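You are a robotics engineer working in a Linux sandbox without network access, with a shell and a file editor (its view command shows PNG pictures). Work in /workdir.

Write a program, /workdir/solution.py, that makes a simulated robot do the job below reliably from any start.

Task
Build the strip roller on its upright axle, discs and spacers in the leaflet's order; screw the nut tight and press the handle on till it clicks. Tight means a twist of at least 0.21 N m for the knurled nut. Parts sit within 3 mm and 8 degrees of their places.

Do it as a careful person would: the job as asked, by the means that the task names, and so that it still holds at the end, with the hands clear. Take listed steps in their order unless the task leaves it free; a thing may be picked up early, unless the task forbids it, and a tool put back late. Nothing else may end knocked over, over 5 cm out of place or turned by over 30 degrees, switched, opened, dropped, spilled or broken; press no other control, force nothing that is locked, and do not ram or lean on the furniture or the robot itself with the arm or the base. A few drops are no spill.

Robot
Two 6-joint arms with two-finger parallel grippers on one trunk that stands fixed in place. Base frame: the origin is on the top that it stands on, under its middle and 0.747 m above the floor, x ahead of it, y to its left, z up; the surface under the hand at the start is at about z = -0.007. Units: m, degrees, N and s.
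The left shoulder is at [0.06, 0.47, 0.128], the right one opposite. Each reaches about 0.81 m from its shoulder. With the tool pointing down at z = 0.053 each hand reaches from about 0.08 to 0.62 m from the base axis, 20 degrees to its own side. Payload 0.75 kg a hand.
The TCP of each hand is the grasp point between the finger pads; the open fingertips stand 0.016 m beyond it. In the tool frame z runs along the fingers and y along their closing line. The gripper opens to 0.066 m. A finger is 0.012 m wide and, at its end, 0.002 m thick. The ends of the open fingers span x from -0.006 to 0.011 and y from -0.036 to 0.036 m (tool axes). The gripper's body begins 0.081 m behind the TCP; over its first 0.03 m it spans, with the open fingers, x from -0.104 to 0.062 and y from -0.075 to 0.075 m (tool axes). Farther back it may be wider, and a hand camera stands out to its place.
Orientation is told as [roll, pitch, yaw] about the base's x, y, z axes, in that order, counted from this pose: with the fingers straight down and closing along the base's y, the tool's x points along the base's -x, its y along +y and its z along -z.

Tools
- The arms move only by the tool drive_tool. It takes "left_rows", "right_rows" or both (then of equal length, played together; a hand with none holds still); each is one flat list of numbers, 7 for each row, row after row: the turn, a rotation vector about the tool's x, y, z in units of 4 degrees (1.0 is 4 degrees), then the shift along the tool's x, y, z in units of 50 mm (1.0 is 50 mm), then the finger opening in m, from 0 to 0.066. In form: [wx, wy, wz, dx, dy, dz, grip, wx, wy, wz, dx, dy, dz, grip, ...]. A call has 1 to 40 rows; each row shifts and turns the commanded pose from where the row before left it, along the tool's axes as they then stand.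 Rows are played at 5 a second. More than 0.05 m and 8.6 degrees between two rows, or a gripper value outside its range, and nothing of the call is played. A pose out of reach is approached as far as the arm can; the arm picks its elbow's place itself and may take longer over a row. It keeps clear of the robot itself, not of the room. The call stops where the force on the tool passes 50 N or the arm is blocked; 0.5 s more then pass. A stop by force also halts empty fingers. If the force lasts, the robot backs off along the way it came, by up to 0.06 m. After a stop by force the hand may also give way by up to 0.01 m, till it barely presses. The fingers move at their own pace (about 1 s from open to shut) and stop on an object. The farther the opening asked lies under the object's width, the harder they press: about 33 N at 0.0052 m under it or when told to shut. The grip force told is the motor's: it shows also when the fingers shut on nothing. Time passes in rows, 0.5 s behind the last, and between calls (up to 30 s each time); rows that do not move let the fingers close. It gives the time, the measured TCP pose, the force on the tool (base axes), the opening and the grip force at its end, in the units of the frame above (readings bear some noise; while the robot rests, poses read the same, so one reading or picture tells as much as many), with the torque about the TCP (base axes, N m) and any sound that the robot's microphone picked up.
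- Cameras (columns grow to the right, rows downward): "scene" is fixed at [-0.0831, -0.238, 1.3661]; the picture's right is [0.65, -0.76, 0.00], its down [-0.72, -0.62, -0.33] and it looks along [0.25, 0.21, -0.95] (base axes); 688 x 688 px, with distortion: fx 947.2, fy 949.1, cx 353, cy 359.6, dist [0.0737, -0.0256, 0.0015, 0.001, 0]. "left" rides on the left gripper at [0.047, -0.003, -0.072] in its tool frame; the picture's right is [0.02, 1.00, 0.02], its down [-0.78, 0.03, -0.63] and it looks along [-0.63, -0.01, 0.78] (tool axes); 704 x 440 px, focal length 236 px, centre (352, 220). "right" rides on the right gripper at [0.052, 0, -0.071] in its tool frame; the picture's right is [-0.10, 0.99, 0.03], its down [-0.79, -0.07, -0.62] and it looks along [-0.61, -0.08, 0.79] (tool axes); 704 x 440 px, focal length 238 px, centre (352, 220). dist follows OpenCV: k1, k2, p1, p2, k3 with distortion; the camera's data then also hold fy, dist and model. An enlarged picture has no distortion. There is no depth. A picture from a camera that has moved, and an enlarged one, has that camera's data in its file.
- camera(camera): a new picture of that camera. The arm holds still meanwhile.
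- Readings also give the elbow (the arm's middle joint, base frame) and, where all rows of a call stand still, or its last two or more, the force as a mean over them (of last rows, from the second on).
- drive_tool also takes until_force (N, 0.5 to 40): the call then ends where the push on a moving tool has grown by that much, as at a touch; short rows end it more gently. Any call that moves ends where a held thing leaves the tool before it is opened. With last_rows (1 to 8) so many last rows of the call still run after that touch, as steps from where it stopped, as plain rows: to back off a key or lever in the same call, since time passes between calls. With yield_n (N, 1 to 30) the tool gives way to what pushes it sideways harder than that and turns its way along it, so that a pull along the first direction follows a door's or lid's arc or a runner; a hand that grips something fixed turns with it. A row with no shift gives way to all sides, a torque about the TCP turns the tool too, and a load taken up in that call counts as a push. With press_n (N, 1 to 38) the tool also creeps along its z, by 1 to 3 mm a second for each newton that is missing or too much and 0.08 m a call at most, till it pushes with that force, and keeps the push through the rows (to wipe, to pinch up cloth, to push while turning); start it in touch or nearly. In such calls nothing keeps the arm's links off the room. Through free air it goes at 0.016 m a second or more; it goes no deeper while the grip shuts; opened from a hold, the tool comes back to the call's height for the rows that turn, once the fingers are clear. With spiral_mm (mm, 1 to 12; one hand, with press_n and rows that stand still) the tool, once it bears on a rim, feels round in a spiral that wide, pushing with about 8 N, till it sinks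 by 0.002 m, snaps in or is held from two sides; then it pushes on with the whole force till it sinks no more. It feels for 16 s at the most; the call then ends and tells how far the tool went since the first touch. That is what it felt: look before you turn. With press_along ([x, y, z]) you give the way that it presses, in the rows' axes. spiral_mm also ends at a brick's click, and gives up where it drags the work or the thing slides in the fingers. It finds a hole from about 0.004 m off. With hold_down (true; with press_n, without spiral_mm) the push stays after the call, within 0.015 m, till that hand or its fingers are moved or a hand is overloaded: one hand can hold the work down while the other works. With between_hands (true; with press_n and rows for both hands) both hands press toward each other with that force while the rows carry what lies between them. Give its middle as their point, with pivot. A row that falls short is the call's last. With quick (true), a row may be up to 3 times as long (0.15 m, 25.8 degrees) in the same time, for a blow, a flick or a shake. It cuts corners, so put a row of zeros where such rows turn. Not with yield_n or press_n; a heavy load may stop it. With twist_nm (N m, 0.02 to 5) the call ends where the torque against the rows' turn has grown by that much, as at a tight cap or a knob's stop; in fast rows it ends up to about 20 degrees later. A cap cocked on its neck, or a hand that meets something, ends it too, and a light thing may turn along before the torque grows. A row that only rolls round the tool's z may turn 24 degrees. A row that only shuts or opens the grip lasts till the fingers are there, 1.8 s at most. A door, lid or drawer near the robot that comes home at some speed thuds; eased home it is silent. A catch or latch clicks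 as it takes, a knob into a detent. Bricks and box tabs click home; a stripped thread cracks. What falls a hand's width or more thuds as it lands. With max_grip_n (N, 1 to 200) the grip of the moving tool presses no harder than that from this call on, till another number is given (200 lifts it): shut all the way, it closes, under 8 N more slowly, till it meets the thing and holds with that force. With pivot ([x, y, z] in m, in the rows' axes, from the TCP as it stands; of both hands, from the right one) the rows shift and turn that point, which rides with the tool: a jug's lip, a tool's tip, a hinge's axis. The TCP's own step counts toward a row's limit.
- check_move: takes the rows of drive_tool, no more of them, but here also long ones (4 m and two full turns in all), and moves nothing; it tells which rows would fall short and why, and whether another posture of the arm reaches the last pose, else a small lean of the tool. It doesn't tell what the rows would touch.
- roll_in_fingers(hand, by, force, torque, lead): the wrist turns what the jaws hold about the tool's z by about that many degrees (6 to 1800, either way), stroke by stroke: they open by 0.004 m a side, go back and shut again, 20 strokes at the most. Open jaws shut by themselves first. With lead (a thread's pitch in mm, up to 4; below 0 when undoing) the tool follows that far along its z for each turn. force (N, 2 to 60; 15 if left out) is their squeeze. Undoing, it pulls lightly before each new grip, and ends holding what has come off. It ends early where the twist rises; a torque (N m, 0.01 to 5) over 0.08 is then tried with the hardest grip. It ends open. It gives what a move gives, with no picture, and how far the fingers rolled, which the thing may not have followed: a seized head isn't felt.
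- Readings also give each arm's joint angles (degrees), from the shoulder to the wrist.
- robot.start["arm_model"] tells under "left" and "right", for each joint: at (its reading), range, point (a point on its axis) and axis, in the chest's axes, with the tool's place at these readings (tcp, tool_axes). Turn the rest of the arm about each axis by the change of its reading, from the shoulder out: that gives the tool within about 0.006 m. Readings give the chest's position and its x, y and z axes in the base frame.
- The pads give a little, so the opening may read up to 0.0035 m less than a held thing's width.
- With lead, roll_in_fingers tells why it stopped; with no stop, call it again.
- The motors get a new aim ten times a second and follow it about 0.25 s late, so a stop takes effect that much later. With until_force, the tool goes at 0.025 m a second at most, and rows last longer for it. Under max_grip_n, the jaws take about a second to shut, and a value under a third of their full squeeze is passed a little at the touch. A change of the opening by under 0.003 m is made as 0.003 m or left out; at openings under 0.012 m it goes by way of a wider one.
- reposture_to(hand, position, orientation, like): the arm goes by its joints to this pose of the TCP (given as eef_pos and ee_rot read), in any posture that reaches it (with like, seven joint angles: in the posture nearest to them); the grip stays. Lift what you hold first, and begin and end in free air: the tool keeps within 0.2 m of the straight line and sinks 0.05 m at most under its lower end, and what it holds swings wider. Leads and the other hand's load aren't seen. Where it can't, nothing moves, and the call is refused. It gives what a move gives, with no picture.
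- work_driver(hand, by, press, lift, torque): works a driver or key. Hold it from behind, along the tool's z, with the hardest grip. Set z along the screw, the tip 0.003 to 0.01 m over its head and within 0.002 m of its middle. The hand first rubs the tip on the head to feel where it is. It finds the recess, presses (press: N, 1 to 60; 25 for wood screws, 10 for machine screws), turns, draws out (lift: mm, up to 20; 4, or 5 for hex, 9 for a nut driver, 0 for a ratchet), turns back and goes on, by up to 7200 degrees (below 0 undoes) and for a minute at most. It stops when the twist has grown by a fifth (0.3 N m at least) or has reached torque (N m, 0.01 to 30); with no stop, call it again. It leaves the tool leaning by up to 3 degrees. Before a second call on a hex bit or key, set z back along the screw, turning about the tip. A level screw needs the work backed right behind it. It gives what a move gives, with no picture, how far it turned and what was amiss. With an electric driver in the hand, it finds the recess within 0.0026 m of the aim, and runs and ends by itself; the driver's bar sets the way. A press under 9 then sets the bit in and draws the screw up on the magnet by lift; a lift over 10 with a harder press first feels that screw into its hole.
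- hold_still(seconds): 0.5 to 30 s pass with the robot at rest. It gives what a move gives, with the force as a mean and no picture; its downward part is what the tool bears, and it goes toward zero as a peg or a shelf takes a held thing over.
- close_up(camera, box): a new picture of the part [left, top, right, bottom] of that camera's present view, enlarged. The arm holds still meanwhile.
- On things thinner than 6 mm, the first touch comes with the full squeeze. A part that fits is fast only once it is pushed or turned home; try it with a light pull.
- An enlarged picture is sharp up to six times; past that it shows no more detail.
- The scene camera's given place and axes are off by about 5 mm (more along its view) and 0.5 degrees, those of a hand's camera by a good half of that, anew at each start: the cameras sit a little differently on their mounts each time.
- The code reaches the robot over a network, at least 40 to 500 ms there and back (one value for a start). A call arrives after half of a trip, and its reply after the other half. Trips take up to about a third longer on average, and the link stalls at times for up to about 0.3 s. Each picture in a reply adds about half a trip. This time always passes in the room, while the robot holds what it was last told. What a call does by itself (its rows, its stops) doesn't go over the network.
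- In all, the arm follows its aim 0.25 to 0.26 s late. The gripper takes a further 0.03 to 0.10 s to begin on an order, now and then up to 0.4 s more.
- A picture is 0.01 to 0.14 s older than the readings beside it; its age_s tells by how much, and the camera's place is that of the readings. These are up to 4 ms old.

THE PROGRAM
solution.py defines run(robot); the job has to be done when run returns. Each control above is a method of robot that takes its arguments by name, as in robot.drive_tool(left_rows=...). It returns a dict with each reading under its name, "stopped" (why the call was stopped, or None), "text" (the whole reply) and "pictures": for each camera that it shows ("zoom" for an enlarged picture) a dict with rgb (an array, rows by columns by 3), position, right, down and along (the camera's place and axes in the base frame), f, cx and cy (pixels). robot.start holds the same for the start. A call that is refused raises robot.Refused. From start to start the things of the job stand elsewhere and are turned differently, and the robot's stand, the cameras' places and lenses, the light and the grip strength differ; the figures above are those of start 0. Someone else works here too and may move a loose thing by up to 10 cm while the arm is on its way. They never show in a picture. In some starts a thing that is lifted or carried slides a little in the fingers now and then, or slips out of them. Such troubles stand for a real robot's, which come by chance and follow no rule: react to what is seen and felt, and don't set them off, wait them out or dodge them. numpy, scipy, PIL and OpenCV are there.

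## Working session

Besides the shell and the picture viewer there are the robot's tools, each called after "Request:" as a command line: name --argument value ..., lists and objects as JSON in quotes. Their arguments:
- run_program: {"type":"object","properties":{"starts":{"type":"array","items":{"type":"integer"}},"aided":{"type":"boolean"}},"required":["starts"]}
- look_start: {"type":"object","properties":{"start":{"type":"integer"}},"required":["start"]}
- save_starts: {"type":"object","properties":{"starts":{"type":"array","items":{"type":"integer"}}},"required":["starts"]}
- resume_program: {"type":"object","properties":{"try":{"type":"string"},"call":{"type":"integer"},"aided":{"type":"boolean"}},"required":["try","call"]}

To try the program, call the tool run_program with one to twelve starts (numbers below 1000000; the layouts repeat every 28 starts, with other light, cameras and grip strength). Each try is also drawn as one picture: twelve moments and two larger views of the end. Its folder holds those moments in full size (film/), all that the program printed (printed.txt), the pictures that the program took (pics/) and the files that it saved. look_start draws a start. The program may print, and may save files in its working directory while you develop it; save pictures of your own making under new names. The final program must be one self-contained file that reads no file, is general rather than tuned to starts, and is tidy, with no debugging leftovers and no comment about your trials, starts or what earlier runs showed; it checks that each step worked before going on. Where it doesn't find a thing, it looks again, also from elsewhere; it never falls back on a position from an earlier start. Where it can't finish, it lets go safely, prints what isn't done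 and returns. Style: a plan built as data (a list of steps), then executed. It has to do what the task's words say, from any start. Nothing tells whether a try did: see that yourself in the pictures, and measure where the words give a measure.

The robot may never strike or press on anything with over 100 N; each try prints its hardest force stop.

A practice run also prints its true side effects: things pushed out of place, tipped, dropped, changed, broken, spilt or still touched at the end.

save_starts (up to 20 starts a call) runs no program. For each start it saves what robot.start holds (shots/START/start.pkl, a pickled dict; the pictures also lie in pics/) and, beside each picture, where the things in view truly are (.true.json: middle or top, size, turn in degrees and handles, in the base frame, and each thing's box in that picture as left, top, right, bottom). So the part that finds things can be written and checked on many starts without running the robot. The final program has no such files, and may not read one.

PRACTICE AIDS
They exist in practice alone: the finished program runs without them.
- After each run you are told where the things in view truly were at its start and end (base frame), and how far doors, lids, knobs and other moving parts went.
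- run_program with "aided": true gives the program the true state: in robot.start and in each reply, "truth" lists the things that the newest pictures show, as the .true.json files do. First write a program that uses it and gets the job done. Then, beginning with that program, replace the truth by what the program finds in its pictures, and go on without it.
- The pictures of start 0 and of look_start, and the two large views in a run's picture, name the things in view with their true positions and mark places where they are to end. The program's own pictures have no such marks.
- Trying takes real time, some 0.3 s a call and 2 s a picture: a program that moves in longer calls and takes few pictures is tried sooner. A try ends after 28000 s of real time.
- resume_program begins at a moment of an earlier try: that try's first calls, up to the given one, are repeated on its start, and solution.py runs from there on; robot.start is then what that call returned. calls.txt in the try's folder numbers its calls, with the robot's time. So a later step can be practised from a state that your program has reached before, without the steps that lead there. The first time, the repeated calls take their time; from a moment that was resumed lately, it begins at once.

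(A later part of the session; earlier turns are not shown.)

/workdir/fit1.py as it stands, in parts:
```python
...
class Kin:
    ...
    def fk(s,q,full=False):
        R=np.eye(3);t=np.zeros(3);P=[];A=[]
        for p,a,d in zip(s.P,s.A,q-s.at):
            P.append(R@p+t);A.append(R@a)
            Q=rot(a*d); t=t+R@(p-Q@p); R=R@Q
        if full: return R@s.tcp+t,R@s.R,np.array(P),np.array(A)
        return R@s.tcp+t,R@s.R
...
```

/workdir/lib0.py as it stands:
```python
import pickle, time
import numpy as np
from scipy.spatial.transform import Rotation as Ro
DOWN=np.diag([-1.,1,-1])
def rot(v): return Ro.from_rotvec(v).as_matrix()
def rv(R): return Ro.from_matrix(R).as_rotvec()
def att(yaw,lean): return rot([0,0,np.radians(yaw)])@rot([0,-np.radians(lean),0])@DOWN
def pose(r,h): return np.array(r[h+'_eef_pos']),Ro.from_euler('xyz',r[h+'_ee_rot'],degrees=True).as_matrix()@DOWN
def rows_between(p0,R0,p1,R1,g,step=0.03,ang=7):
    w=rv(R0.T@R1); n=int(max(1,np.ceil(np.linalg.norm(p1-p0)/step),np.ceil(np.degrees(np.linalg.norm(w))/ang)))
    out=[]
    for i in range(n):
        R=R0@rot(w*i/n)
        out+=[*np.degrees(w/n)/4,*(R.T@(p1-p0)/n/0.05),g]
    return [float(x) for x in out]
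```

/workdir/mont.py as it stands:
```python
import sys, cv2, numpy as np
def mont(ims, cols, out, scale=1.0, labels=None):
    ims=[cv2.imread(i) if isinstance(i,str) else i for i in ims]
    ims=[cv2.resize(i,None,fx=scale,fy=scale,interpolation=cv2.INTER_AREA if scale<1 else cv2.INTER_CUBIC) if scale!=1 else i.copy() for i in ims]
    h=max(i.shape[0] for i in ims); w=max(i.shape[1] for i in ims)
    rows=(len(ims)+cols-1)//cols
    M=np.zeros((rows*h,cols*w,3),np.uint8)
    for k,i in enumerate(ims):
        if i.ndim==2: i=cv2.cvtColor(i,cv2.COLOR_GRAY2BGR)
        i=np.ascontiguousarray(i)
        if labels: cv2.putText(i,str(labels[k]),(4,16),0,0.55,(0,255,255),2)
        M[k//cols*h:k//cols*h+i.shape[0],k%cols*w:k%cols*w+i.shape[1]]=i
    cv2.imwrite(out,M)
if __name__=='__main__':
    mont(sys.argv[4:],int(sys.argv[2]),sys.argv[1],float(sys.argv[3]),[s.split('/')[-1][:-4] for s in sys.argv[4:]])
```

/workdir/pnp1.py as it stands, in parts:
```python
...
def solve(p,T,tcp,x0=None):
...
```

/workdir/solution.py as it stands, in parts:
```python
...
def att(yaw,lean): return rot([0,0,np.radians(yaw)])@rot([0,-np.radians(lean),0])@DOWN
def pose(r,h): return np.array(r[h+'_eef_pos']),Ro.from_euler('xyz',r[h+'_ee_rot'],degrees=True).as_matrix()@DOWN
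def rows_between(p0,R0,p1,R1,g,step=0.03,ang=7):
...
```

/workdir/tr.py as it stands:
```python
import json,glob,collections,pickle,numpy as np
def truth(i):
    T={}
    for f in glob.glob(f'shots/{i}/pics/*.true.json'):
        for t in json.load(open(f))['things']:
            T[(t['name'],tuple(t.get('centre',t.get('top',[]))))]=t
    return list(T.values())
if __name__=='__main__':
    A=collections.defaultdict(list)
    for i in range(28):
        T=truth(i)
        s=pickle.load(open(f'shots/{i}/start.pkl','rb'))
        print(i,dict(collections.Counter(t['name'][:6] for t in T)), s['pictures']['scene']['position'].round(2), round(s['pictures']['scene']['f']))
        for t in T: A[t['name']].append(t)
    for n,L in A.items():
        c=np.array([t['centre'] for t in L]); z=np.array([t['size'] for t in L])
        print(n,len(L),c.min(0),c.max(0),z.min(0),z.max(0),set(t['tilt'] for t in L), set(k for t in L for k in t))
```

View /workdir/runs/008_start32/film.png

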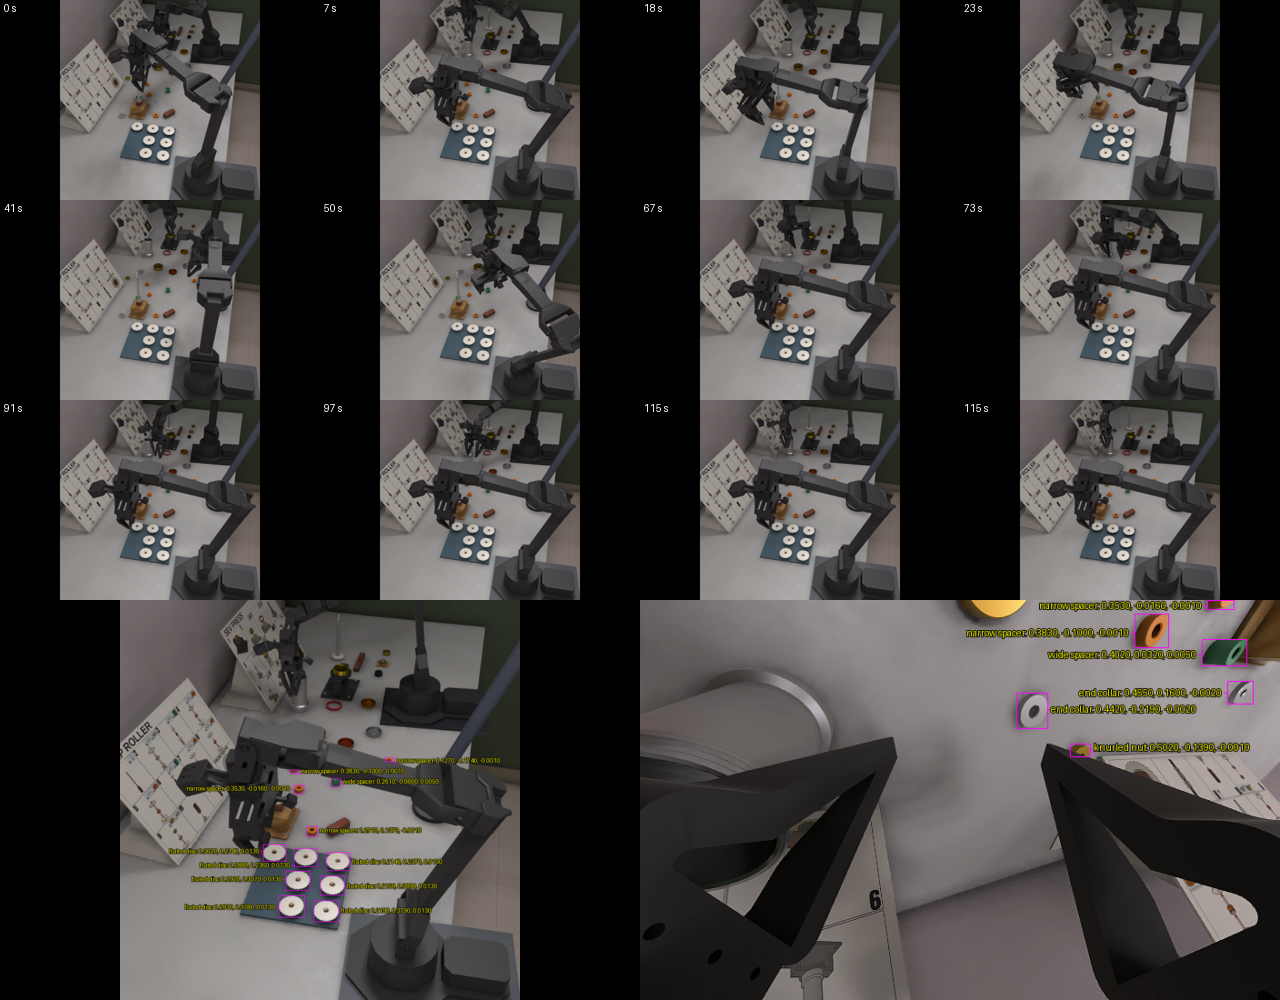

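```bash
cd /workdir
python3 -c "
import pickle
from fit1 import *
np.set_printoptions(precision=4)
for i in (0,):
  st=pickle.load(open(f'shots/{i}/start.pkl','rb'))
  for h in('left','right'):
    K=Kin(st['arm_model'][h]); p,R,P,A=K.fk(np.zeros(6),1); print(p,R.round(3).tolist(),P.round(4).tolist(),A.round(3).tolist())
for i in range(0,28,3):
  st=pickle.load(open(f'shots/{i}/start.pkl','rb')); print(st['chest position'],st['chest axes'][0],st['pictures']['left']['f'],st['pictures']['right']['f'],end=' ')
  for h in('left','right'):
    p,R=pose(st,h); c=st['pictures'][h]; print((R.T@(c['position']-p)).round(3),(R.T@c['along']).round(2),end=' ')
  print()
"; python3 -c "
from mont import *
import pickle
st,log=pickle.load(open(f'runs/008_start36/log.pkl','rb'))
mont([cv2.imdecode(x['rgb'],1)[...,::-1] for c,box,x,r in log if c!='scene' and box is None],3,'v/a.png',0.8)"
```

```text
[0.1194 0.47   0.928 ] [[1.0, 0.001, -0.001], [-0.001, 1.0, 0.0], [0.001, -0.0, 1.0]] [[0.06, 0.47, 0.0801], [0.06, 0.47, 0.1281], [0.1195, 0.47, 0.4282], [0.1195, 0.47, 0.6282], [0.1195, 0.47, 0.7282], [0.1195, 0.47, 0.8329]] [[0.0, 0.0, -1.0], [0.0, 1.0, 0.0], [0.0, 1.0, 0.0], [0.0, -0.0, -1.0], [0.0, 1.0, -0.0], [0.0, 0.0, -1.0]]
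[ 0.1193 -0.47    0.9278] [[1.0, -0.001, -0.001], [0.001, 1.0, -0.0], [0.001, 0.0, 1.0]] [[0.06, -0.47, 0.0801], [0.06, -0.47, 0.1281], [0.1196, -0.47, 0.4281], [0.1196, -0.47, 0.6281], [0.1195, -0.47, 0.7281], [0.1195, -0.47, 0.8328]] [[0.0, 0.0, 1.0], [0.0, 1.0, 0.0], [0.0, 1.0, 0.0], [0.0, -0.0, 1.0], [-0.0, 1.0, 0.0], [0.0, -0.0, 1.0]]
[0.0, 0.0, 0.1281] [1.0, -0.0004, 0.0] 236.5 237.7 [ 0.047 -0.004 -0.073] [-0.63 -0.01  0.78] [ 0.052 -0.    -0.07 ] [-0.61 -0.09  0.79] 
[0.0, -0.0, 0.128] [1.0, 0.0, 0.0] 232.1 215.3 [ 0.048 -0.008 -0.071] [-0.64  0.02  0.77] [ 0.047 -0.003 -0.071] [-0.62  0.03  0.79] 
[0.0, 0.0, 0.128] [1.0, -0.0001, 0.0] 218.5 246.2 [ 0.052 -0.003 -0.074] [-0.59  0.06  0.81] [ 0.048  0.008 -0.071] [-0.51  0.01  0.86] 
[0.0001, 0.0, 0.1282] [1.0, 0.0003, 0.0] 270.0 234.6 [ 0.044  0.003 -0.069] [-0.51  0.1   0.85] [ 0.048  0.    -0.074] [-0.57 -0.08  0.82] 
[-0.0, 0.0001, 0.1279] [1.0, 0.0, 0.0] 248.4 242.3 [ 0.053 -0.007 -0.073] [-0.58  0.01  0.81] [ 0.048 -0.002 -0.071] [-0.55 -0.04  0.83] 
[-0.0001, -0.0001, 0.1279] [1.0, -0.0001, 0.0] 241.6 244.5 [ 0.047  0.    -0.07 ] [-0.59 -0.    0.81] [ 0.046  0.005 -0.071] [-0.54  0.02  0.84] 
[0.0001, 0.0001, 0.128] [1.0, -0.0003, 0.0] 261.0 216.9 [ 0.045 -0.008 -0.073] [-0.51 -0.01  0.86] [ 0.053 -0.003 -0.074] [-0.6   0.02  0.8 ] 
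[-0.0, -0.0001, 0.128] [1.0, 0.0003, 0.0] 241.2 221.3 [ 0.053 -0.001 -0.072] [-0.63 -0.02  0.77] [ 0.044  0.005 -0.068] [-0.52  0.01  0.86] 
[0.0001, 0.0, 0.1279] [1.0, 0.0001, 0.0] 260.9 237.9 [ 0.051 -0.001 -0.074] [-0.58  0.08  0.81] [ 0.052 -0.001 -0.068] [-0.59  0.01  0.81] 
[0.0001, -0.0002, 0.128] [1.0, 0.0, 0.0] 257.5 219.8 [ 0.054 -0.002 -0.073] [-0.61  0.08  0.79] [ 0.048  0.007 -0.071] [-0.5   0.04  0.86] 
```

View /workdir/v/a.png

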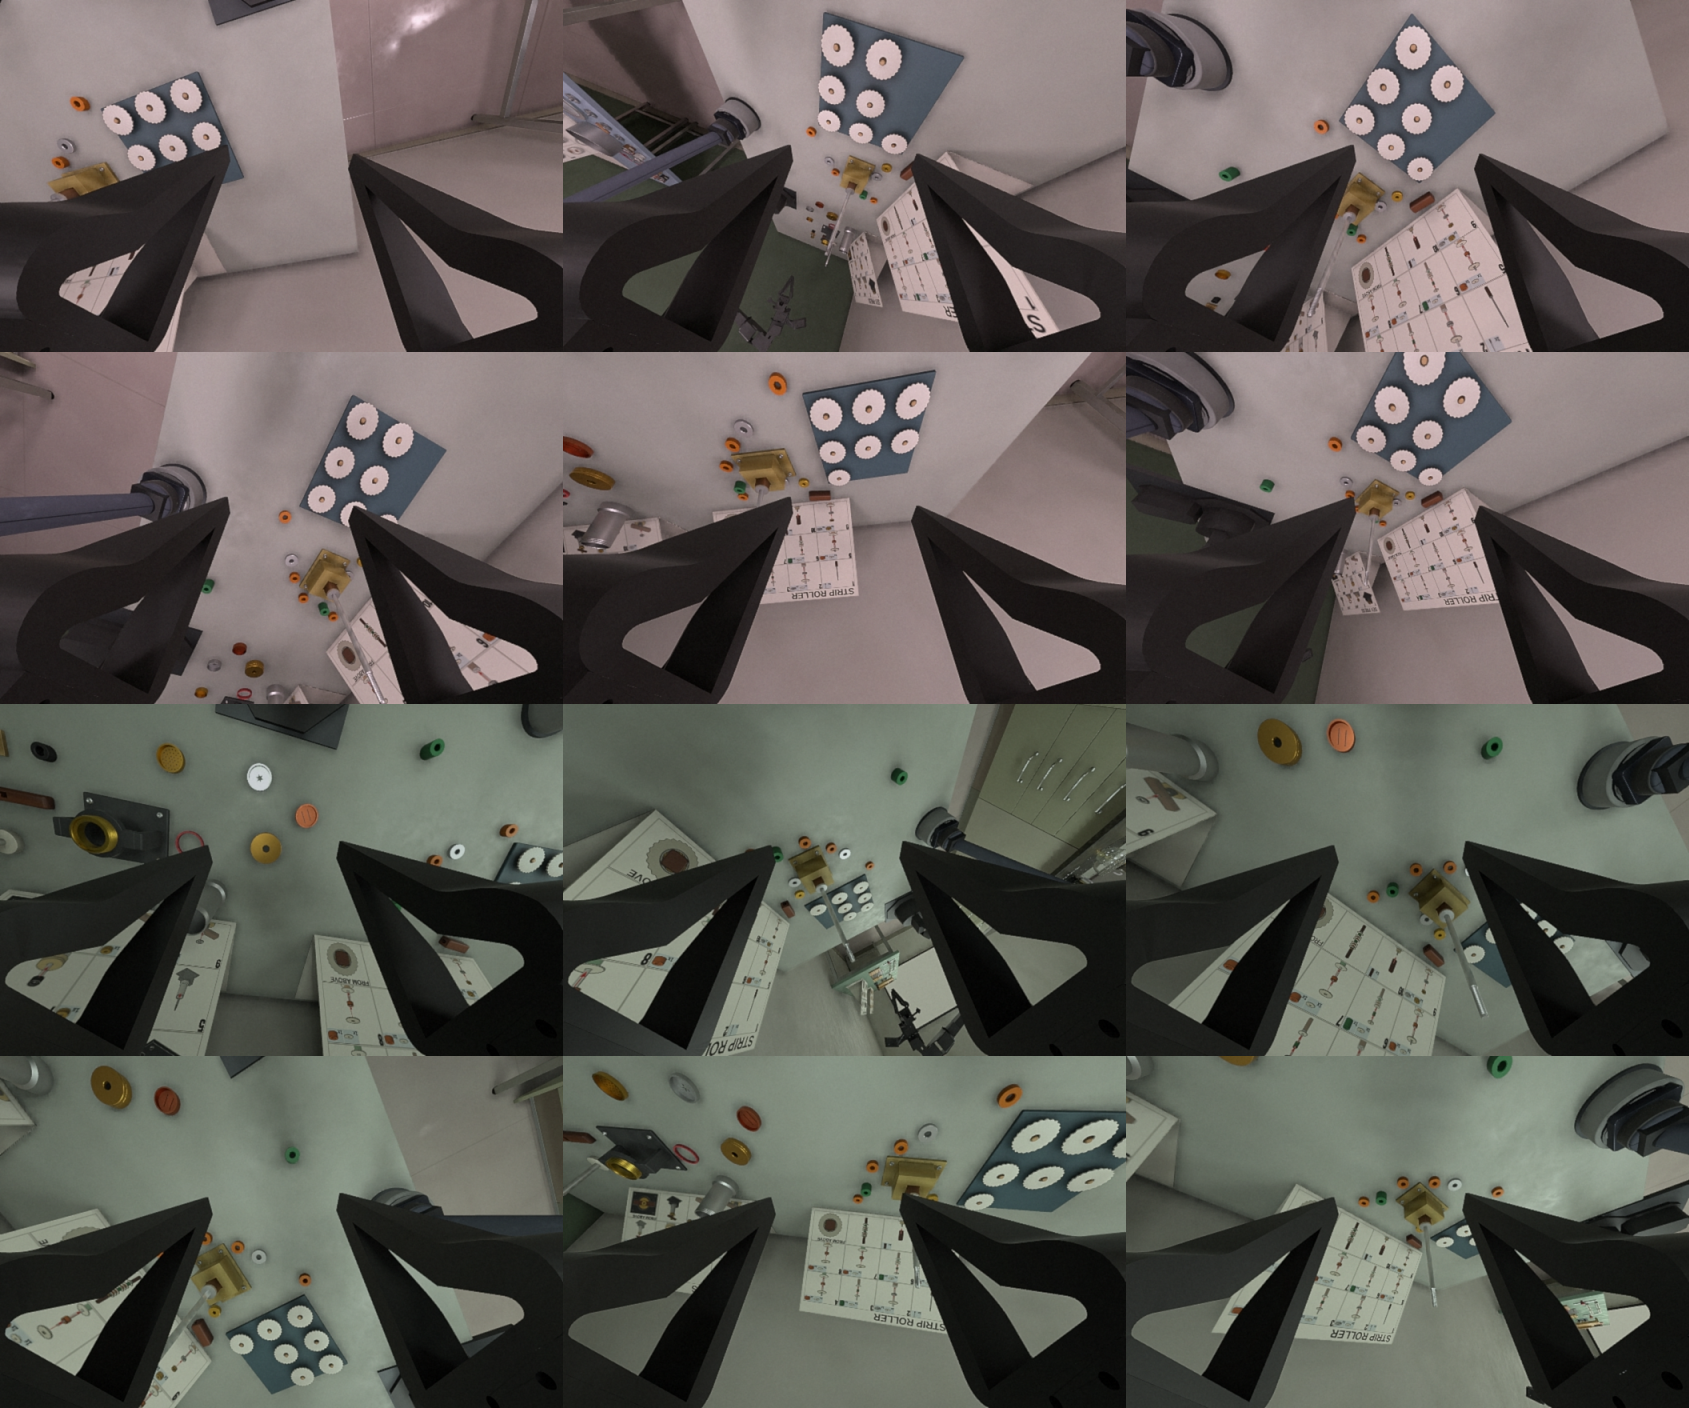

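```bash
mkdir -p /workdir/src && cd /workdir && cat > src/p1_kinematics.py <<'E'
"""Builds the strip roller on its upright axle.

The arms' readings are off by millimetres and degrees, so the program first maps the table and
calibrates both arms against that map with their own cameras. It then reads the leaflet, writes
the job down as a list of steps, and carries them out, checking each one before the next.
"""
import itertools
from dataclasses import dataclass, field
from functools import cached_property

import cv2
import numpy as np
from scipy import ndimage
from scipy.optimize import least_squares, minimize
from scipy.spatial.transform import Rotation

# ----------------------------------------------------------------------------- geometry

X, Y, Z = np.eye(3)
DOWN = np.diag([-1.0, 1.0, -1.0])
DEG = np.pi / 180


class Trouble(Exception):
    """Something did not go as planned."""


def rot(vector):
    return Rotation.from_rotvec(vector).as_matrix()


def rotvec(matrix):
    return Rotation.from_matrix(matrix).as_rotvec()


def norm(v):
    return np.linalg.norm(v, axis=-1)


def unit(v):
    return v / (norm(v)[..., None] + 1e-12)


def wrap(angle, period=2 * np.pi):
    return (angle + period / 2) % period - period / 2


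def angle_between(a, b):
    return np.arctan2(norm(np.cross(a, b)), np.sum(a * b, axis=-1))


def swing(a, b):
    """The shortest rotation that takes direction a to direction b."""
    return rot(unit(np.cross(a, b) + 1e-9 * X) * angle_between(a, b))


def about(axis, angle):
    """Rotations about the coordinate axis 0, 1 or 2, for any array of angles."""
    i, j = (axis + 1) % 3, (axis + 2) % 3
    m = np.zeros(np.shape(angle) + (3, 3))
    m[..., axis, axis] = 1
    m[..., i, i] = m[..., j, j] = np.cos(angle)
    m[..., j, i] = np.sin(angle)
    m[..., i, j] = -m[..., j, i]
    return m


def attitude(yaw, lean):
    """Tool axes with a level closing line and the fingers leaning toward the heading yaw."""
    return about(2, yaw) @ about(1, -np.asarray(lean)) @ DOWN


def heading(angle):
    return np.stack([np.cos(angle), np.sin(angle), np.zeros(np.shape(angle))], axis=-1)


def circle(radius, z=0.0, count=48):
    return heading(np.linspace(0, 2 * np.pi, count, endpoint=False)) * radius + z * Z


def box_corners(low, high):
    return np.array(list(itertools.product(*zip(low, high))))


# ----------------------------------------------------------------------------- the arms

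UPPER_ARM = np.array([0.05955, 0.0, 0.3])
FOREARM = 0.3
HAND = 0.19975
OPEN = 0.066
JOINTS = [0, 1, 3, 4, 5, 6]


class Arm:
    """One arm's kinematics, as read and as corrected by the calibration."""

    def __init__(self, name, start):
        model = start["arm_model"][name]
        self.name = name
        self.shoulder = np.add(model["point"][1], np.round(start["chest position"], 3))
        self.side = np.sign(self.shoulder[1])
        mirror = model["axis"][0][2]
        self.signs = np.array([mirror, 1, 1, mirror, 1, mirror])
        self.limits = np.sort(np.radians(model["range"])[JOINTS] * self.signs[:, None], axis=1)
        p, R = self.read_pose(start)
        c, C = picture_pose(start["pictures"][name])
        self.mount = R.T @ (c - p), R.T @ C
        self.errors = np.zeros(len(self.SPREAD))

    # joint offsets, shift of the base, turn and shift of the camera on its mount
    SPREAD = np.r_[np.radians([2, 1.5, 1.5, 4, 4, 4]), [0.008] * 3, [0.3 * DEG] * 3, [0.003] * 3]

    def read_pose(self, reply):
        R = Rotation.from_euler("xyz", reply[self.name + "_ee_rot"], degrees=True).as_matrix()
        return np.array(reply[self.name + "_eef_pos"]), R @ DOWN

    def links(self, q):
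        """Elbow, wrist, TCP and tool axes for joint angles of any leading shape."""
        q = np.moveaxis(np.asarray(q), -1, 0)
        waist = about(2, q[0])
        fore = waist @ about(1, q[1] + q[2])
        elbow = self.shoulder + waist @ about(1, q[1]) @ UPPER_ARM
        wrist = elbow + FOREARM * fore[..., 2]
        R = fore @ about(2, q[3]) @ about(1, q[4]) @ about(2, q[5])
        return elbow, wrist, wrist + HAND * R[..., 2], R

    def forward(self, q):
        return self.links(q)[2:]

    def inverse(self, p, R):
        """Elbow-up joint angles; not a number where the pose is out of reach."""
        w = p - HAND * R[..., 2] - self.shoulder
        upper, kink = norm(UPPER_ARM), np.arctan2(UPPER_ARM[0], UPPER_ARM[2])
        with np.errstate(invalid="ignore"):
            bend = np.arccos((norm(w) ** 2 - upper ** 2 - FOREARM ** 2) / (2 * upper * FOREARM))
        waist = np.arctan2(w[..., 1], w[..., 0])
        lift = np.arctan2(norm(w[..., :2]), w[..., 2])
        lift = lift - np.arctan2(FOREARM * np.sin(bend), upper + FOREARM * np.cos(bend))
        W = np.swapaxes(about(2, waist) @ about(1, lift + bend), -1, -2) @ R
        return np.stack([waist, lift - kink, bend + kink,
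                         np.arctan2(W[..., 1, 2], W[..., 0, 2]),
                         np.arccos(np.clip(W[..., 2, 2], -1, 1)),
                         np.arctan2(W[..., 2, 1], -W[..., 2, 0])], axis=-1)

    def true_pose(self, q):
        p, R = self.forward(q + self.errors[:6])
        return p + self.errors[6:9], R

    def joints_for(self, p, R):
        """The readings at which the tool truly stands at this pose."""
        return self.inverse(p - self.errors[6:9], R) - self.errors[:6]

    def true_mount(self):
        return self.mount[0] + self.errors[12:15], rot(self.errors[9:12]) @ self.mount[1]

    def camera_pose(self, q):
        (p, R), (c, C) = self.true_pose(q), self.true_mount()
        return p + R @ c, R @ C

    def state_of(self, picture):
        c, C = picture_pose(picture)
        R = C @ self.mount[1].T
        return self.inverse(c - R @ self.mount[0], R)


class SceneCamera:
    """The fixed camera, with the same interface as an arm that carries one."""

    name = "scene"
    SPREAD = np.r_[[0.5 * DEG] * 3, [0.006] * 3]

    def __init__(self, start):
        self.given = picture_pose(start["pictures"]["scene"])
        self.errors = np.zeros(len(self.SPREAD))

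    def camera_pose(self, _state):
        return self.given[0] + self.errors[3:], rot(self.errors[:3]) @ self.given[1]

    def state_of(self, _picture):
        return np.zeros(6)


def picture_pose(picture):
    axes = np.array([picture["right"], picture["down"], picture["along"]], float).T
    return np.array(picture["position"], float), rot(rotvec(axes))

E
cat > src/p2_vision.py <<'E'

# ----------------------------------------------------------------------------- the kit
# Nominal sizes; the whole kit is larger or smaller by one factor, which is measured.


@dataclass(frozen=True)
class Shape:
    """A part with a bore along its z axis, centred on its middle."""
    radius: float
    height: float
    bore: float
    chamfer: float
    colour: str
    square: bool = False

    @cached_property
    def hull(self):
        half, rings = self.height / 2, []
        for inset, z in ((self.chamfer, half), (0, half - self.chamfer)):
            ring = circle(self.radius - inset)
            if self.square:
                ring = circle(0.4 * self.radius - inset) @ about(2, 0.01)
                ring += np.sign(ring) * 0.6 * self.radius
            rings += [ring + z * Z, ring - z * Z]
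        return np.vstack(rings)


SHAPES = {
    "disc": Shape(0.0273, 0.005, 0.0062, 0.0001, "plain"),
    "narrow spacer": Shape(0.013, 0.012, 0.0058, 0.0005, "orange"),
    "wide spacer": Shape(0.013, 0.024, 0.0058, 0.0005, "green"),
    "collar": Shape(0.016, 0.008, 0.0058, 0.0005, "plain"),
    "nut": Shape(0.0138, 0.011, 0.0045, 0.0005, "yellow"),
    "handle": Shape(0.0125, 0.062, 0.005, 0.0015, "brown", square=True),
}
PEG_SEAT = 0.018

# ----------------------------------------------------------------------------- pictures


class View:
    """A picture, and where its camera stood according to the present calibration."""

    def __init__(self, carrier, picture):
        self.carrier = carrier
        self.state = carrier.state_of(picture)
        self.rgb = np.asarray(picture["rgb"])
        self.f = picture["f"]
        self.centre = np.array([picture["cx"], picture["cy"]]) - 0.5
        self.size = np.array(self.rgb.shape[1::-1])
        self.white = getattr(carrier, "white", np.ones(3))
        self.update()

    def update(self):
        self.c, self.C = self.carrier.camera_pose(self.state)
        return self

    def local(self, points):
        return (points - self.c) @ self.C

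    def project(self, points):
        v = self.local(points)
        return v[..., :2] / np.maximum(v[..., 2:], 1e-3) * self.f + self.centre

    def rays(self, pixels):
        v = (np.asarray(pixels) - self.centre) / self.f
        return unit(np.concatenate([v, np.ones_like(v[..., :1])], axis=-1) @ self.C.T)

    def on_plane(self, pixels, z):
        d = self.rays(pixels)
        return self.c + d * (z - self.c[2]) / np.minimum(d[..., 2:], -1e-3)

    def shows(self, pixels, margin=0):
        return np.all((pixels >= margin) & (pixels <= self.size - 1 - margin), axis=-1)

    def pixel_size(self, point):
        return max(self.local(point)[2], 1e-3) / self.f

    @cached_property
    def tones(self):
        """White-balanced log brightness, red against green, and yellow against blue."""
        image = cv2.GaussianBlur(self.rgb.astype(np.float32), (0, 0), 0.7) / self.white
        r, g, b = np.moveaxis(np.log(image + 10), -1, 0)
        return np.dstack([(r + g + b) / 3, r - g, (r + g) / 2 - b]).astype(np.float32)

    def sample(self, pixels):
        grid = np.asarray(pixels, np.float32).reshape(-1, pixels.shape[-2], 2)
        values = cv2.remap(self.tones, grid, None, cv2.INTER_LINEAR, borderMode=cv2.BORDER_REPLICATE)
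        return values.reshape(pixels.shape[:-1] + (3,))


def white_of(views):
    """The colour that a camera gives the grey table top."""
    grid = np.array([[x, y, 0.0] for x in np.arange(0.1, 0.55, 0.015) for y in np.arange(-0.4, 0.4, 0.015)])
    colours = []
    for view in views:
        u = view.project(grid)
        u = u[view.shows(u)].astype(int)
        colours.append(cv2.blur(view.rgb, (5, 5))[u[:, 1], u[:, 0]] + 1.0)
    colours = np.vstack(colours)
    level = colours.mean(axis=1)
    return np.median((colours / level[:, None])[level > 0.6 * np.percentile(level, 85)], axis=0)


def colour_mask(tones, colour):
    red, yellow = tones[..., 1], tones[..., 2]
    strength, hue = np.hypot(red, yellow), np.degrees(np.arctan2(yellow, red))
    if colour == "plain":
        return strength < 0.22
    if colour == "green":
        return (strength > 0.3) & (red < -0.25) & (yellow > 0.35 * red)
    return (strength > 0.3) & (hue > 15) & (hue < 105)


def blobs(view, colour):
    """Connected patches of one colour family, each as an array of pixels."""
    labels, _ = ndimage.label(colour_mask(view.tones, colour))
    for index, where in enumerate(ndimage.find_objects(labels), 1):
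        rows, columns = np.nonzero(labels[where] == index)
        if len(rows) >= 6:
            yield np.c_[columns + where[1].start, rows + where[0].start].astype(float)


# ----------------------------------------------------------------------------- fitting edges

TINTED = np.array([0.35, 1.0, 1.0], np.float32)
NEUTRAL = np.array([1.0, 1.0, 1.0], np.float32)


def outline(view, points, count):
    """Evenly spaced points on the outline of a convex body, with outward picture normals."""
    pixels = view.project(points)
    order = cv2.convexHull(pixels.astype(np.float32), returnPoints=False)[:, 0]
    order = np.r_[order, order[0]]
    steps = np.diff(pixels[order], axis=0)
    along = np.r_[0, np.cumsum(norm(steps) + 1e-9)]
    at = (np.arange(count) + 0.5) / count * along[-1]
    k = np.searchsorted(along, at) - 1
    share = ((at - along[k]) / (along[k + 1] - along[k]))[:, None]
    return (points[order[k]] * (1 - share) + points[order[k + 1]] * share,
            unit(steps[k][:, ::-1] * [1, -1]))


def segment(view, a, b, count):
    """Points along a straight edge, with their picture normals."""
    points = np.linspace(a, b, count)
    return points, unit((view.project(points + 1e-3 * (b - a)) - view.project(points))[:, ::-1] * [1, -1])


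def edge_profiles(view, pixels, normals, reach, weights):
    """Edge strength across each sample, at offsets of up to reach pixels."""
    step = max(0.25, reach / 40)
    half, lag = int(np.ceil(reach / step)), int(np.ceil(1.0 / step))
    offsets = np.arange(-half - lag, half + lag + 1) * step
    line = pixels[:, None] + offsets[None, :, None] * normals[:, None]
    aside = normals[:, None, ::-1] * [1, -1]
    values = sum(view.sample(line + k * aside) for k in (-1, 0, 1)) / 3 * weights
    return offsets[lag:-lag], norm(values[:, 2 * lag:] - values[:, :-2 * lag])


def find_edges(view, pixels, normals, reach, weights):
    """The most likely edge across each sample, and how far it can be trusted (0 to 1)."""
    offsets, strength = edge_profiles(view, pixels, normals, reach, weights)
    middle = strength[:, 1:-1]
    peaks = middle * (middle >= strength[:, :-2]) * (middle >= strength[:, 2:])
    k = np.argmax(peaks * np.exp(-(offsets[1:-1] / reach) ** 2), axis=1)
    rows = np.arange(len(k))
    before, at, after = strength[rows, k], strength[rows, k + 1], strength[rows, k + 2]
    nudge = np.clip(0.5 * (after - before) / np.maximum(2 * at - before - after, 1e-6), -1, 1)
    found = pixels + (offsets[k + 1] + nudge * (offsets[1] - offsets[0]))[:, None] * normals
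    return found, np.clip(peaks[rows, k] / 0.05 - 0.5, 0, 1) * view.shows(found, 2)


def fit_edges(views, model, spread, reach, weights=NEUTRAL):
    """Adjusts a few parameters from zero till the model's edges lie on the pictures' edges.

    model(view, x) gives a function from parameters to sample points, and the samples' normals.
    Returns the parameters and the share of the samples in view that found their edge.
    """
    spread = np.asarray(spread, float)
    x, support = np.zeros(len(spread)), 0.0
    for span in np.geomspace(reach, min(reach, 0.0005), 4).repeat(2):
        rows, gaps, trust, tolerance, shown = [], [], [], [], 0
        for view in views:
            place, normals = model(view, x)
            points = place(x)
            pixels, size = view.project(points), view.pixel_size(points.mean(axis=0))
            found, good = find_edges(view, pixels, normals, max(span / size, 2.0), weights)
            moves = [view.project(place(x + 0.01 * d)) - pixels for d in np.diag(spread)]
            rows.append(100 * np.sum(np.array(moves) * normals, axis=2).T)
            gaps.append(np.sum((found - pixels) * normals, axis=1))
            trust.append(good)
            tolerance.append(np.full(len(good), max(0.4 * span / size, 0.6)))
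            shown += view.shows(pixels, 2).sum()
        J, gap, trust, tolerance = np.vstack(rows), *map(np.concatenate, (gaps, trust, tolerance))
        step = np.zeros(len(x))
        for _ in range(6):
            w = trust / (tolerance ** 2 + (gap - J @ step) ** 2)
            step = np.linalg.solve(J.T * w @ J + np.eye(len(x)), J.T @ (w * gap) - x / spread)
        x = x + step * spread
        support = np.sum(trust * (np.abs(gap - J @ step) < 1.5 * tolerance)) / max(shown, 0.6 * len(gap))
    return x, support


def fit_part(views, kind, scale, p, R, reach, shifts=np.eye(3) * 0.02, turns=()):
    """Fits a part's outline, free to shift along and turn about the given vectors."""
    shape = SHAPES[kind]
    shifts, turns = np.reshape(shifts, (-1, 3)), np.reshape(turns, (-1, 3))

    def pose(x):
        return p + x[:len(shifts)] @ shifts, rot(x[len(shifts):] @ turns) @ R

    def model(view, x):
        c, C = pose(x)
        points, normals = outline(view, scale * shape.hull @ C.T + c, 101)
        body = (points - c) @ C

        def place(y):
            c, C = pose(y)
            return body @ C.T + c
        return place, normals

    weights = NEUTRAL if shape.colour == "plain" else TINTED
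    x, support = fit_edges(views, model, np.ones(len(shifts) + len(turns)), reach, weights)
    return *pose(x), support


# ----------------------------------------------------------------------------- finding parts

TABLE_LOW, TABLE_HIGH = np.array([-0.06, -0.55]), np.array([0.72, 0.68])


def on_table(point):
    return np.all((point[..., :2] > TABLE_LOW) & (point[..., :2] < TABLE_HIGH), axis=-1)


def ring_candidates(view, wanted):
    """Places where two concentric circles show, for each wanted (kind, scale, top height)."""
    cell = 0.001
    xs, ys = (np.arange(a, b, cell, dtype=np.float32) for a, b in zip(TABLE_LOW, TABLE_HIGH))
    coarse = view.shows(view.project(np.dstack(np.meshgrid(xs[::10], ys[::10], 0.0, indexing="ij"))))
    if coarse.sum() < 20:
        return
    xs, ys = (v[10 * k.min():10 * k.max() + 10] for v, k in zip((xs, ys), np.nonzero(coarse)))
    pixels = view.project(np.dstack(np.meshgrid(xs, ys, 0.0, indexing="ij")))
    image = cv2.GaussianBlur(view.sample(pixels)[..., 0], (0, 0), 0.6)
    gx, gy = np.gradient(image)
    weight = view.shows(pixels, 2) / (gx ** 2 + gy ** 2 + 0.012 ** 2)
    for kind, scale, top in wanted:
        shape = SHAPES[kind]
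        grow = scale * view.c[2] / (view.c[2] - top) / cell
        half = int(shape.radius * grow) + 4
        i, j = np.mgrid[-half:half + 1, -half:half + 1]
        bands = [np.exp(-0.5 * ((np.hypot(i, j) - r * grow) / 0.7) ** 2) for r in (shape.radius, shape.bore)]
        kernel = sum(b / b.sum() for b in bands) / 2 * np.exp(2j * np.arctan2(j, i))
        score = (cv2.filter2D((gx ** 2 - gy ** 2) * weight, -1, kernel.real)
                 + cv2.filter2D(2 * gx * gy * weight, -1, kernel.imag))
        for a, b in np.argwhere((score > 0.42) & (score == cv2.dilate(score, np.ones((21, 21))))):
            yield kind, scale, view.on_plane(pixels[a, b], top) - scale * shape.height / 2 * Z, score[a, b]

E
cat > build.sh <<'E'
#!/bin/sh
cd /workdir && cat src/p*.py > sol.py && cat sol.py $1 > solution.py
E
chmod +x build.sh; ./build.sh
cat > ds.py <<'E'
import pickle,cv2,numpy as np
from tr import truth
from mont import mont
np.set_printoptions(precision=2,suppress=True,linewidth=200)
NM={'end collar':'collar','fluted disc':'disc','knurled nut':'nut','roller handle':'handle'}
def load(s,run='008'):
    st,log=pickle.load(open(f'runs/{run}_start{s}/log.pkl','rb'))
    for c,box,x,r in log: x['rgb']=cv2.imdecode(x['rgb'],1)
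    return st,log
def tru(s): return [(NM.get(t['name'],t['name']),np.array(t['centre']),t) for t in truth(s%28)]
E
cat > t1.py <<'E'
from sol import *
from ds import *
import time
for s in (29,30,33,36,40,41,45,28,32,55):
    st,log=load(s); sc=SceneCamera(st); T=tru(s)
    V=[View(sc,x) for c,box,x,r in log if c=='scene' and box]
    sc.white=white_of(V); V=[View(sc,x) for c,box,x,r in log if c=='scene' and box]
    t=time.time(); C=[c for v in V for c in ring_candidates(v,[(k,a,z) for k,z in(('disc',0.019),('collar',0.004)) for a in (0.95,1,1.05)])]
    best={k:[] for k in('disc','collar')}; 
    for k,p,_ in T:
        if k in best: best[k].append(max([c[3] for c in C if c[0]==k and norm(c[2]-p)<0.03]+[0]))
    fp=sorted([(round(float(c[3]),2),c[0]) for c in C if not any(k==c[0] and norm(c[2]-p)<0.03 for k,p,_ in T)])[::-1]
    print(s,'%.1f'%(time.time()-t),np.array(best['disc']),np.array(best['collar']),len(fp),fp[:3])
    o={}
    for v in V:
        for col in('green','orange'):
            for b in blobs(v,col):
                p=v.on_plane(b.mean(0),0.004); d=[norm(p-t[1]) for t in T]; k=T[int(np.argmin(d))][0]
                if min(d)<0.03 and len(b)>100: o.setdefault(k,[]).append(np.median(v.sample(b),0))
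    print('    ',{k[:6]:(np.hypot(*np.array(a).T[1:]).round(2)[[0,-1]].tolist(),np.sort(np.degrees(np.arctan2(np.array(a)[:,2],np.array(a)[:,1]))%360)[[0,-1]].round().tolist()) for k,a in ((k,np.array(a,float)) for k,a in sorted(o.items()))})
E
python3 t1.py
```

```text
29 1.3 [0.79 0.82 0.83 0.79 0.81 0.82 0.82] [0.78 0.76] 117 [(0.82, 'collar'), (0.81, 'collar'), (0.8, 'collar')]
     {'disc': ([0.55, 0.51], [60.0, 64.0]), 'narrow': ([1.2, 1.23], [62.0, 63.0]), 'nut': ([0.79, 0.79], [75.0, 75.0]), 'wide s': ([0.64, 0.61], [163.0, 165.0])}
30 1.1 [0.86 0.81 0.87 0.86 0.86 0.81 0.47] [0.81 0.88] 88 [(0.82, 'disc'), (0.79, 'disc'), (0.6, 'disc')]
     {'disc': ([0.64, 0.65], [70.0, 72.0]), 'narrow': ([1.04, 1.09], [56.0, 58.0]), 'nut': ([1.04, 1.04], [75.0, 75.0]), 'wide s': ([0.49, 0.51], [157.0, 160.0])}
33 1.0 [0.82 0.85 0.8  0.8  0.8  0.79 0.56] [0.9 0. ] 98 [(0.66, 'collar'), (0.62, 'disc'), (0.61, 'disc')]
     {'disc': ([0.41, 0.42], [48.0, 65.0]), 'handle': ([0.51, 0.51], [54.0, 54.0]), 'narrow': ([0.66, 0.85], [45.0, 51.0]), 'nut': ([0.74, 0.75], [77.0, 77.0]), 'wide s': ([0.46, 0.47], [156.0, 156.0])}
36 1.4 [0.86 0.83 0.81 0.84 0.86 0.81 0.83] [0.94 0.59] 89 [(0.83, 'disc'), (0.74, 'collar'), (0.73, 'collar')]
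     {'disc': ([0.37, 0.37], [57.0, 60.0]), 'narrow': ([1.21, 1.28], [64.0, 66.0]), 'nut': ([0.89, 0.94], [76.0, 76.0]), 'wide s': ([0.6, 0.6], [172.0, 174.0])}
40 1.0 [0.69 0.   0.   0.   0.   0.   0.  ] [0.75 0.82] 138 [(0.82, 'collar'), (0.8, 'disc'), (0.8, 'disc')]
     {'narrow': ([1.37, 1.5], [67.0, 68.0]), 'nut': ([1.19, 1.19], [74.0, 74.0]), 'wide s': ([0.62, 0.62], [168.0, 168.0])}
41 1.1 [0.83 0.85 0.79 0.72 0.78 0.77 0.84] [0.95 0.95] 108 [(0.72, 'collar'), (0.7, 'disc'), (0.69, 'collar')]
     {'narrow': ([0.75, 0.95], [49.0, 55.0]), 'nut': ([1.25, 1.25], [80.0, 80.0]), 'wide s': ([0.56, 0.5], [154.0, 157.0])}
45 1.3 [0.87 0.89 0.87 0.89 0.89 0.88 0.87] [0.95 0.96] 127 [(0.8, 'collar'), (0.79, 'disc'), (0.76, 'collar')]
     {'narrow': ([1.07, 0.88], [60.0, 63.0]), 'nut': ([0.64, 0.64], [71.0, 71.0]), 'wide s': ([0.56, 0.56], [171.0, 174.0])}
28 1.3 [0.84 0.84 0.85 0.84 0.81 0.82 0.74] [0.96 0.95] 106 [(0.82, 'disc'), (0.78, 'disc'), (0.74, 'collar')]
     {'disc': ([0.4, 0.39], [61.0, 64.0]), 'narrow': ([1.07, 1.07], [49.0, 52.0]), 'nut': ([0.75, 0.75], [70.0, 70.0]), 'wide s': ([0.62, 0.66], [159.0, 159.0])}
32 1.1 [0.83 0.84 0.86 0.81 0.85 0.82 0.81] [0 0] 94 [(0.64, 'collar'), (0.6, 'collar'), (0.58, 'collar')]
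     {'disc': ([0.49, 0.42], [65.0, 66.0]), 'narrow': ([0.78, 0.75], [60.0, 66.0]), 'wide s': ([0.57, 0.57], [174.0, 174.0])}
55 1.2 [0.8  0.81 0.78 0.82 0.81 0.81 0.8 ] [0.94 0.97] 107 [(0.88, 'collar'), (0.87, 'collar'), (0.87, 'collar')]
     {'disc': ([0.42, 0.41], [67.0, 69.0]), 'narrow': ([1.06, 0.98], [57.0, 59.0]), 'nut': ([0.78, 0.67], [73.0, 73.0]), 'wide s': ([0.54, 0.43], [170.0, 171.0])}
```

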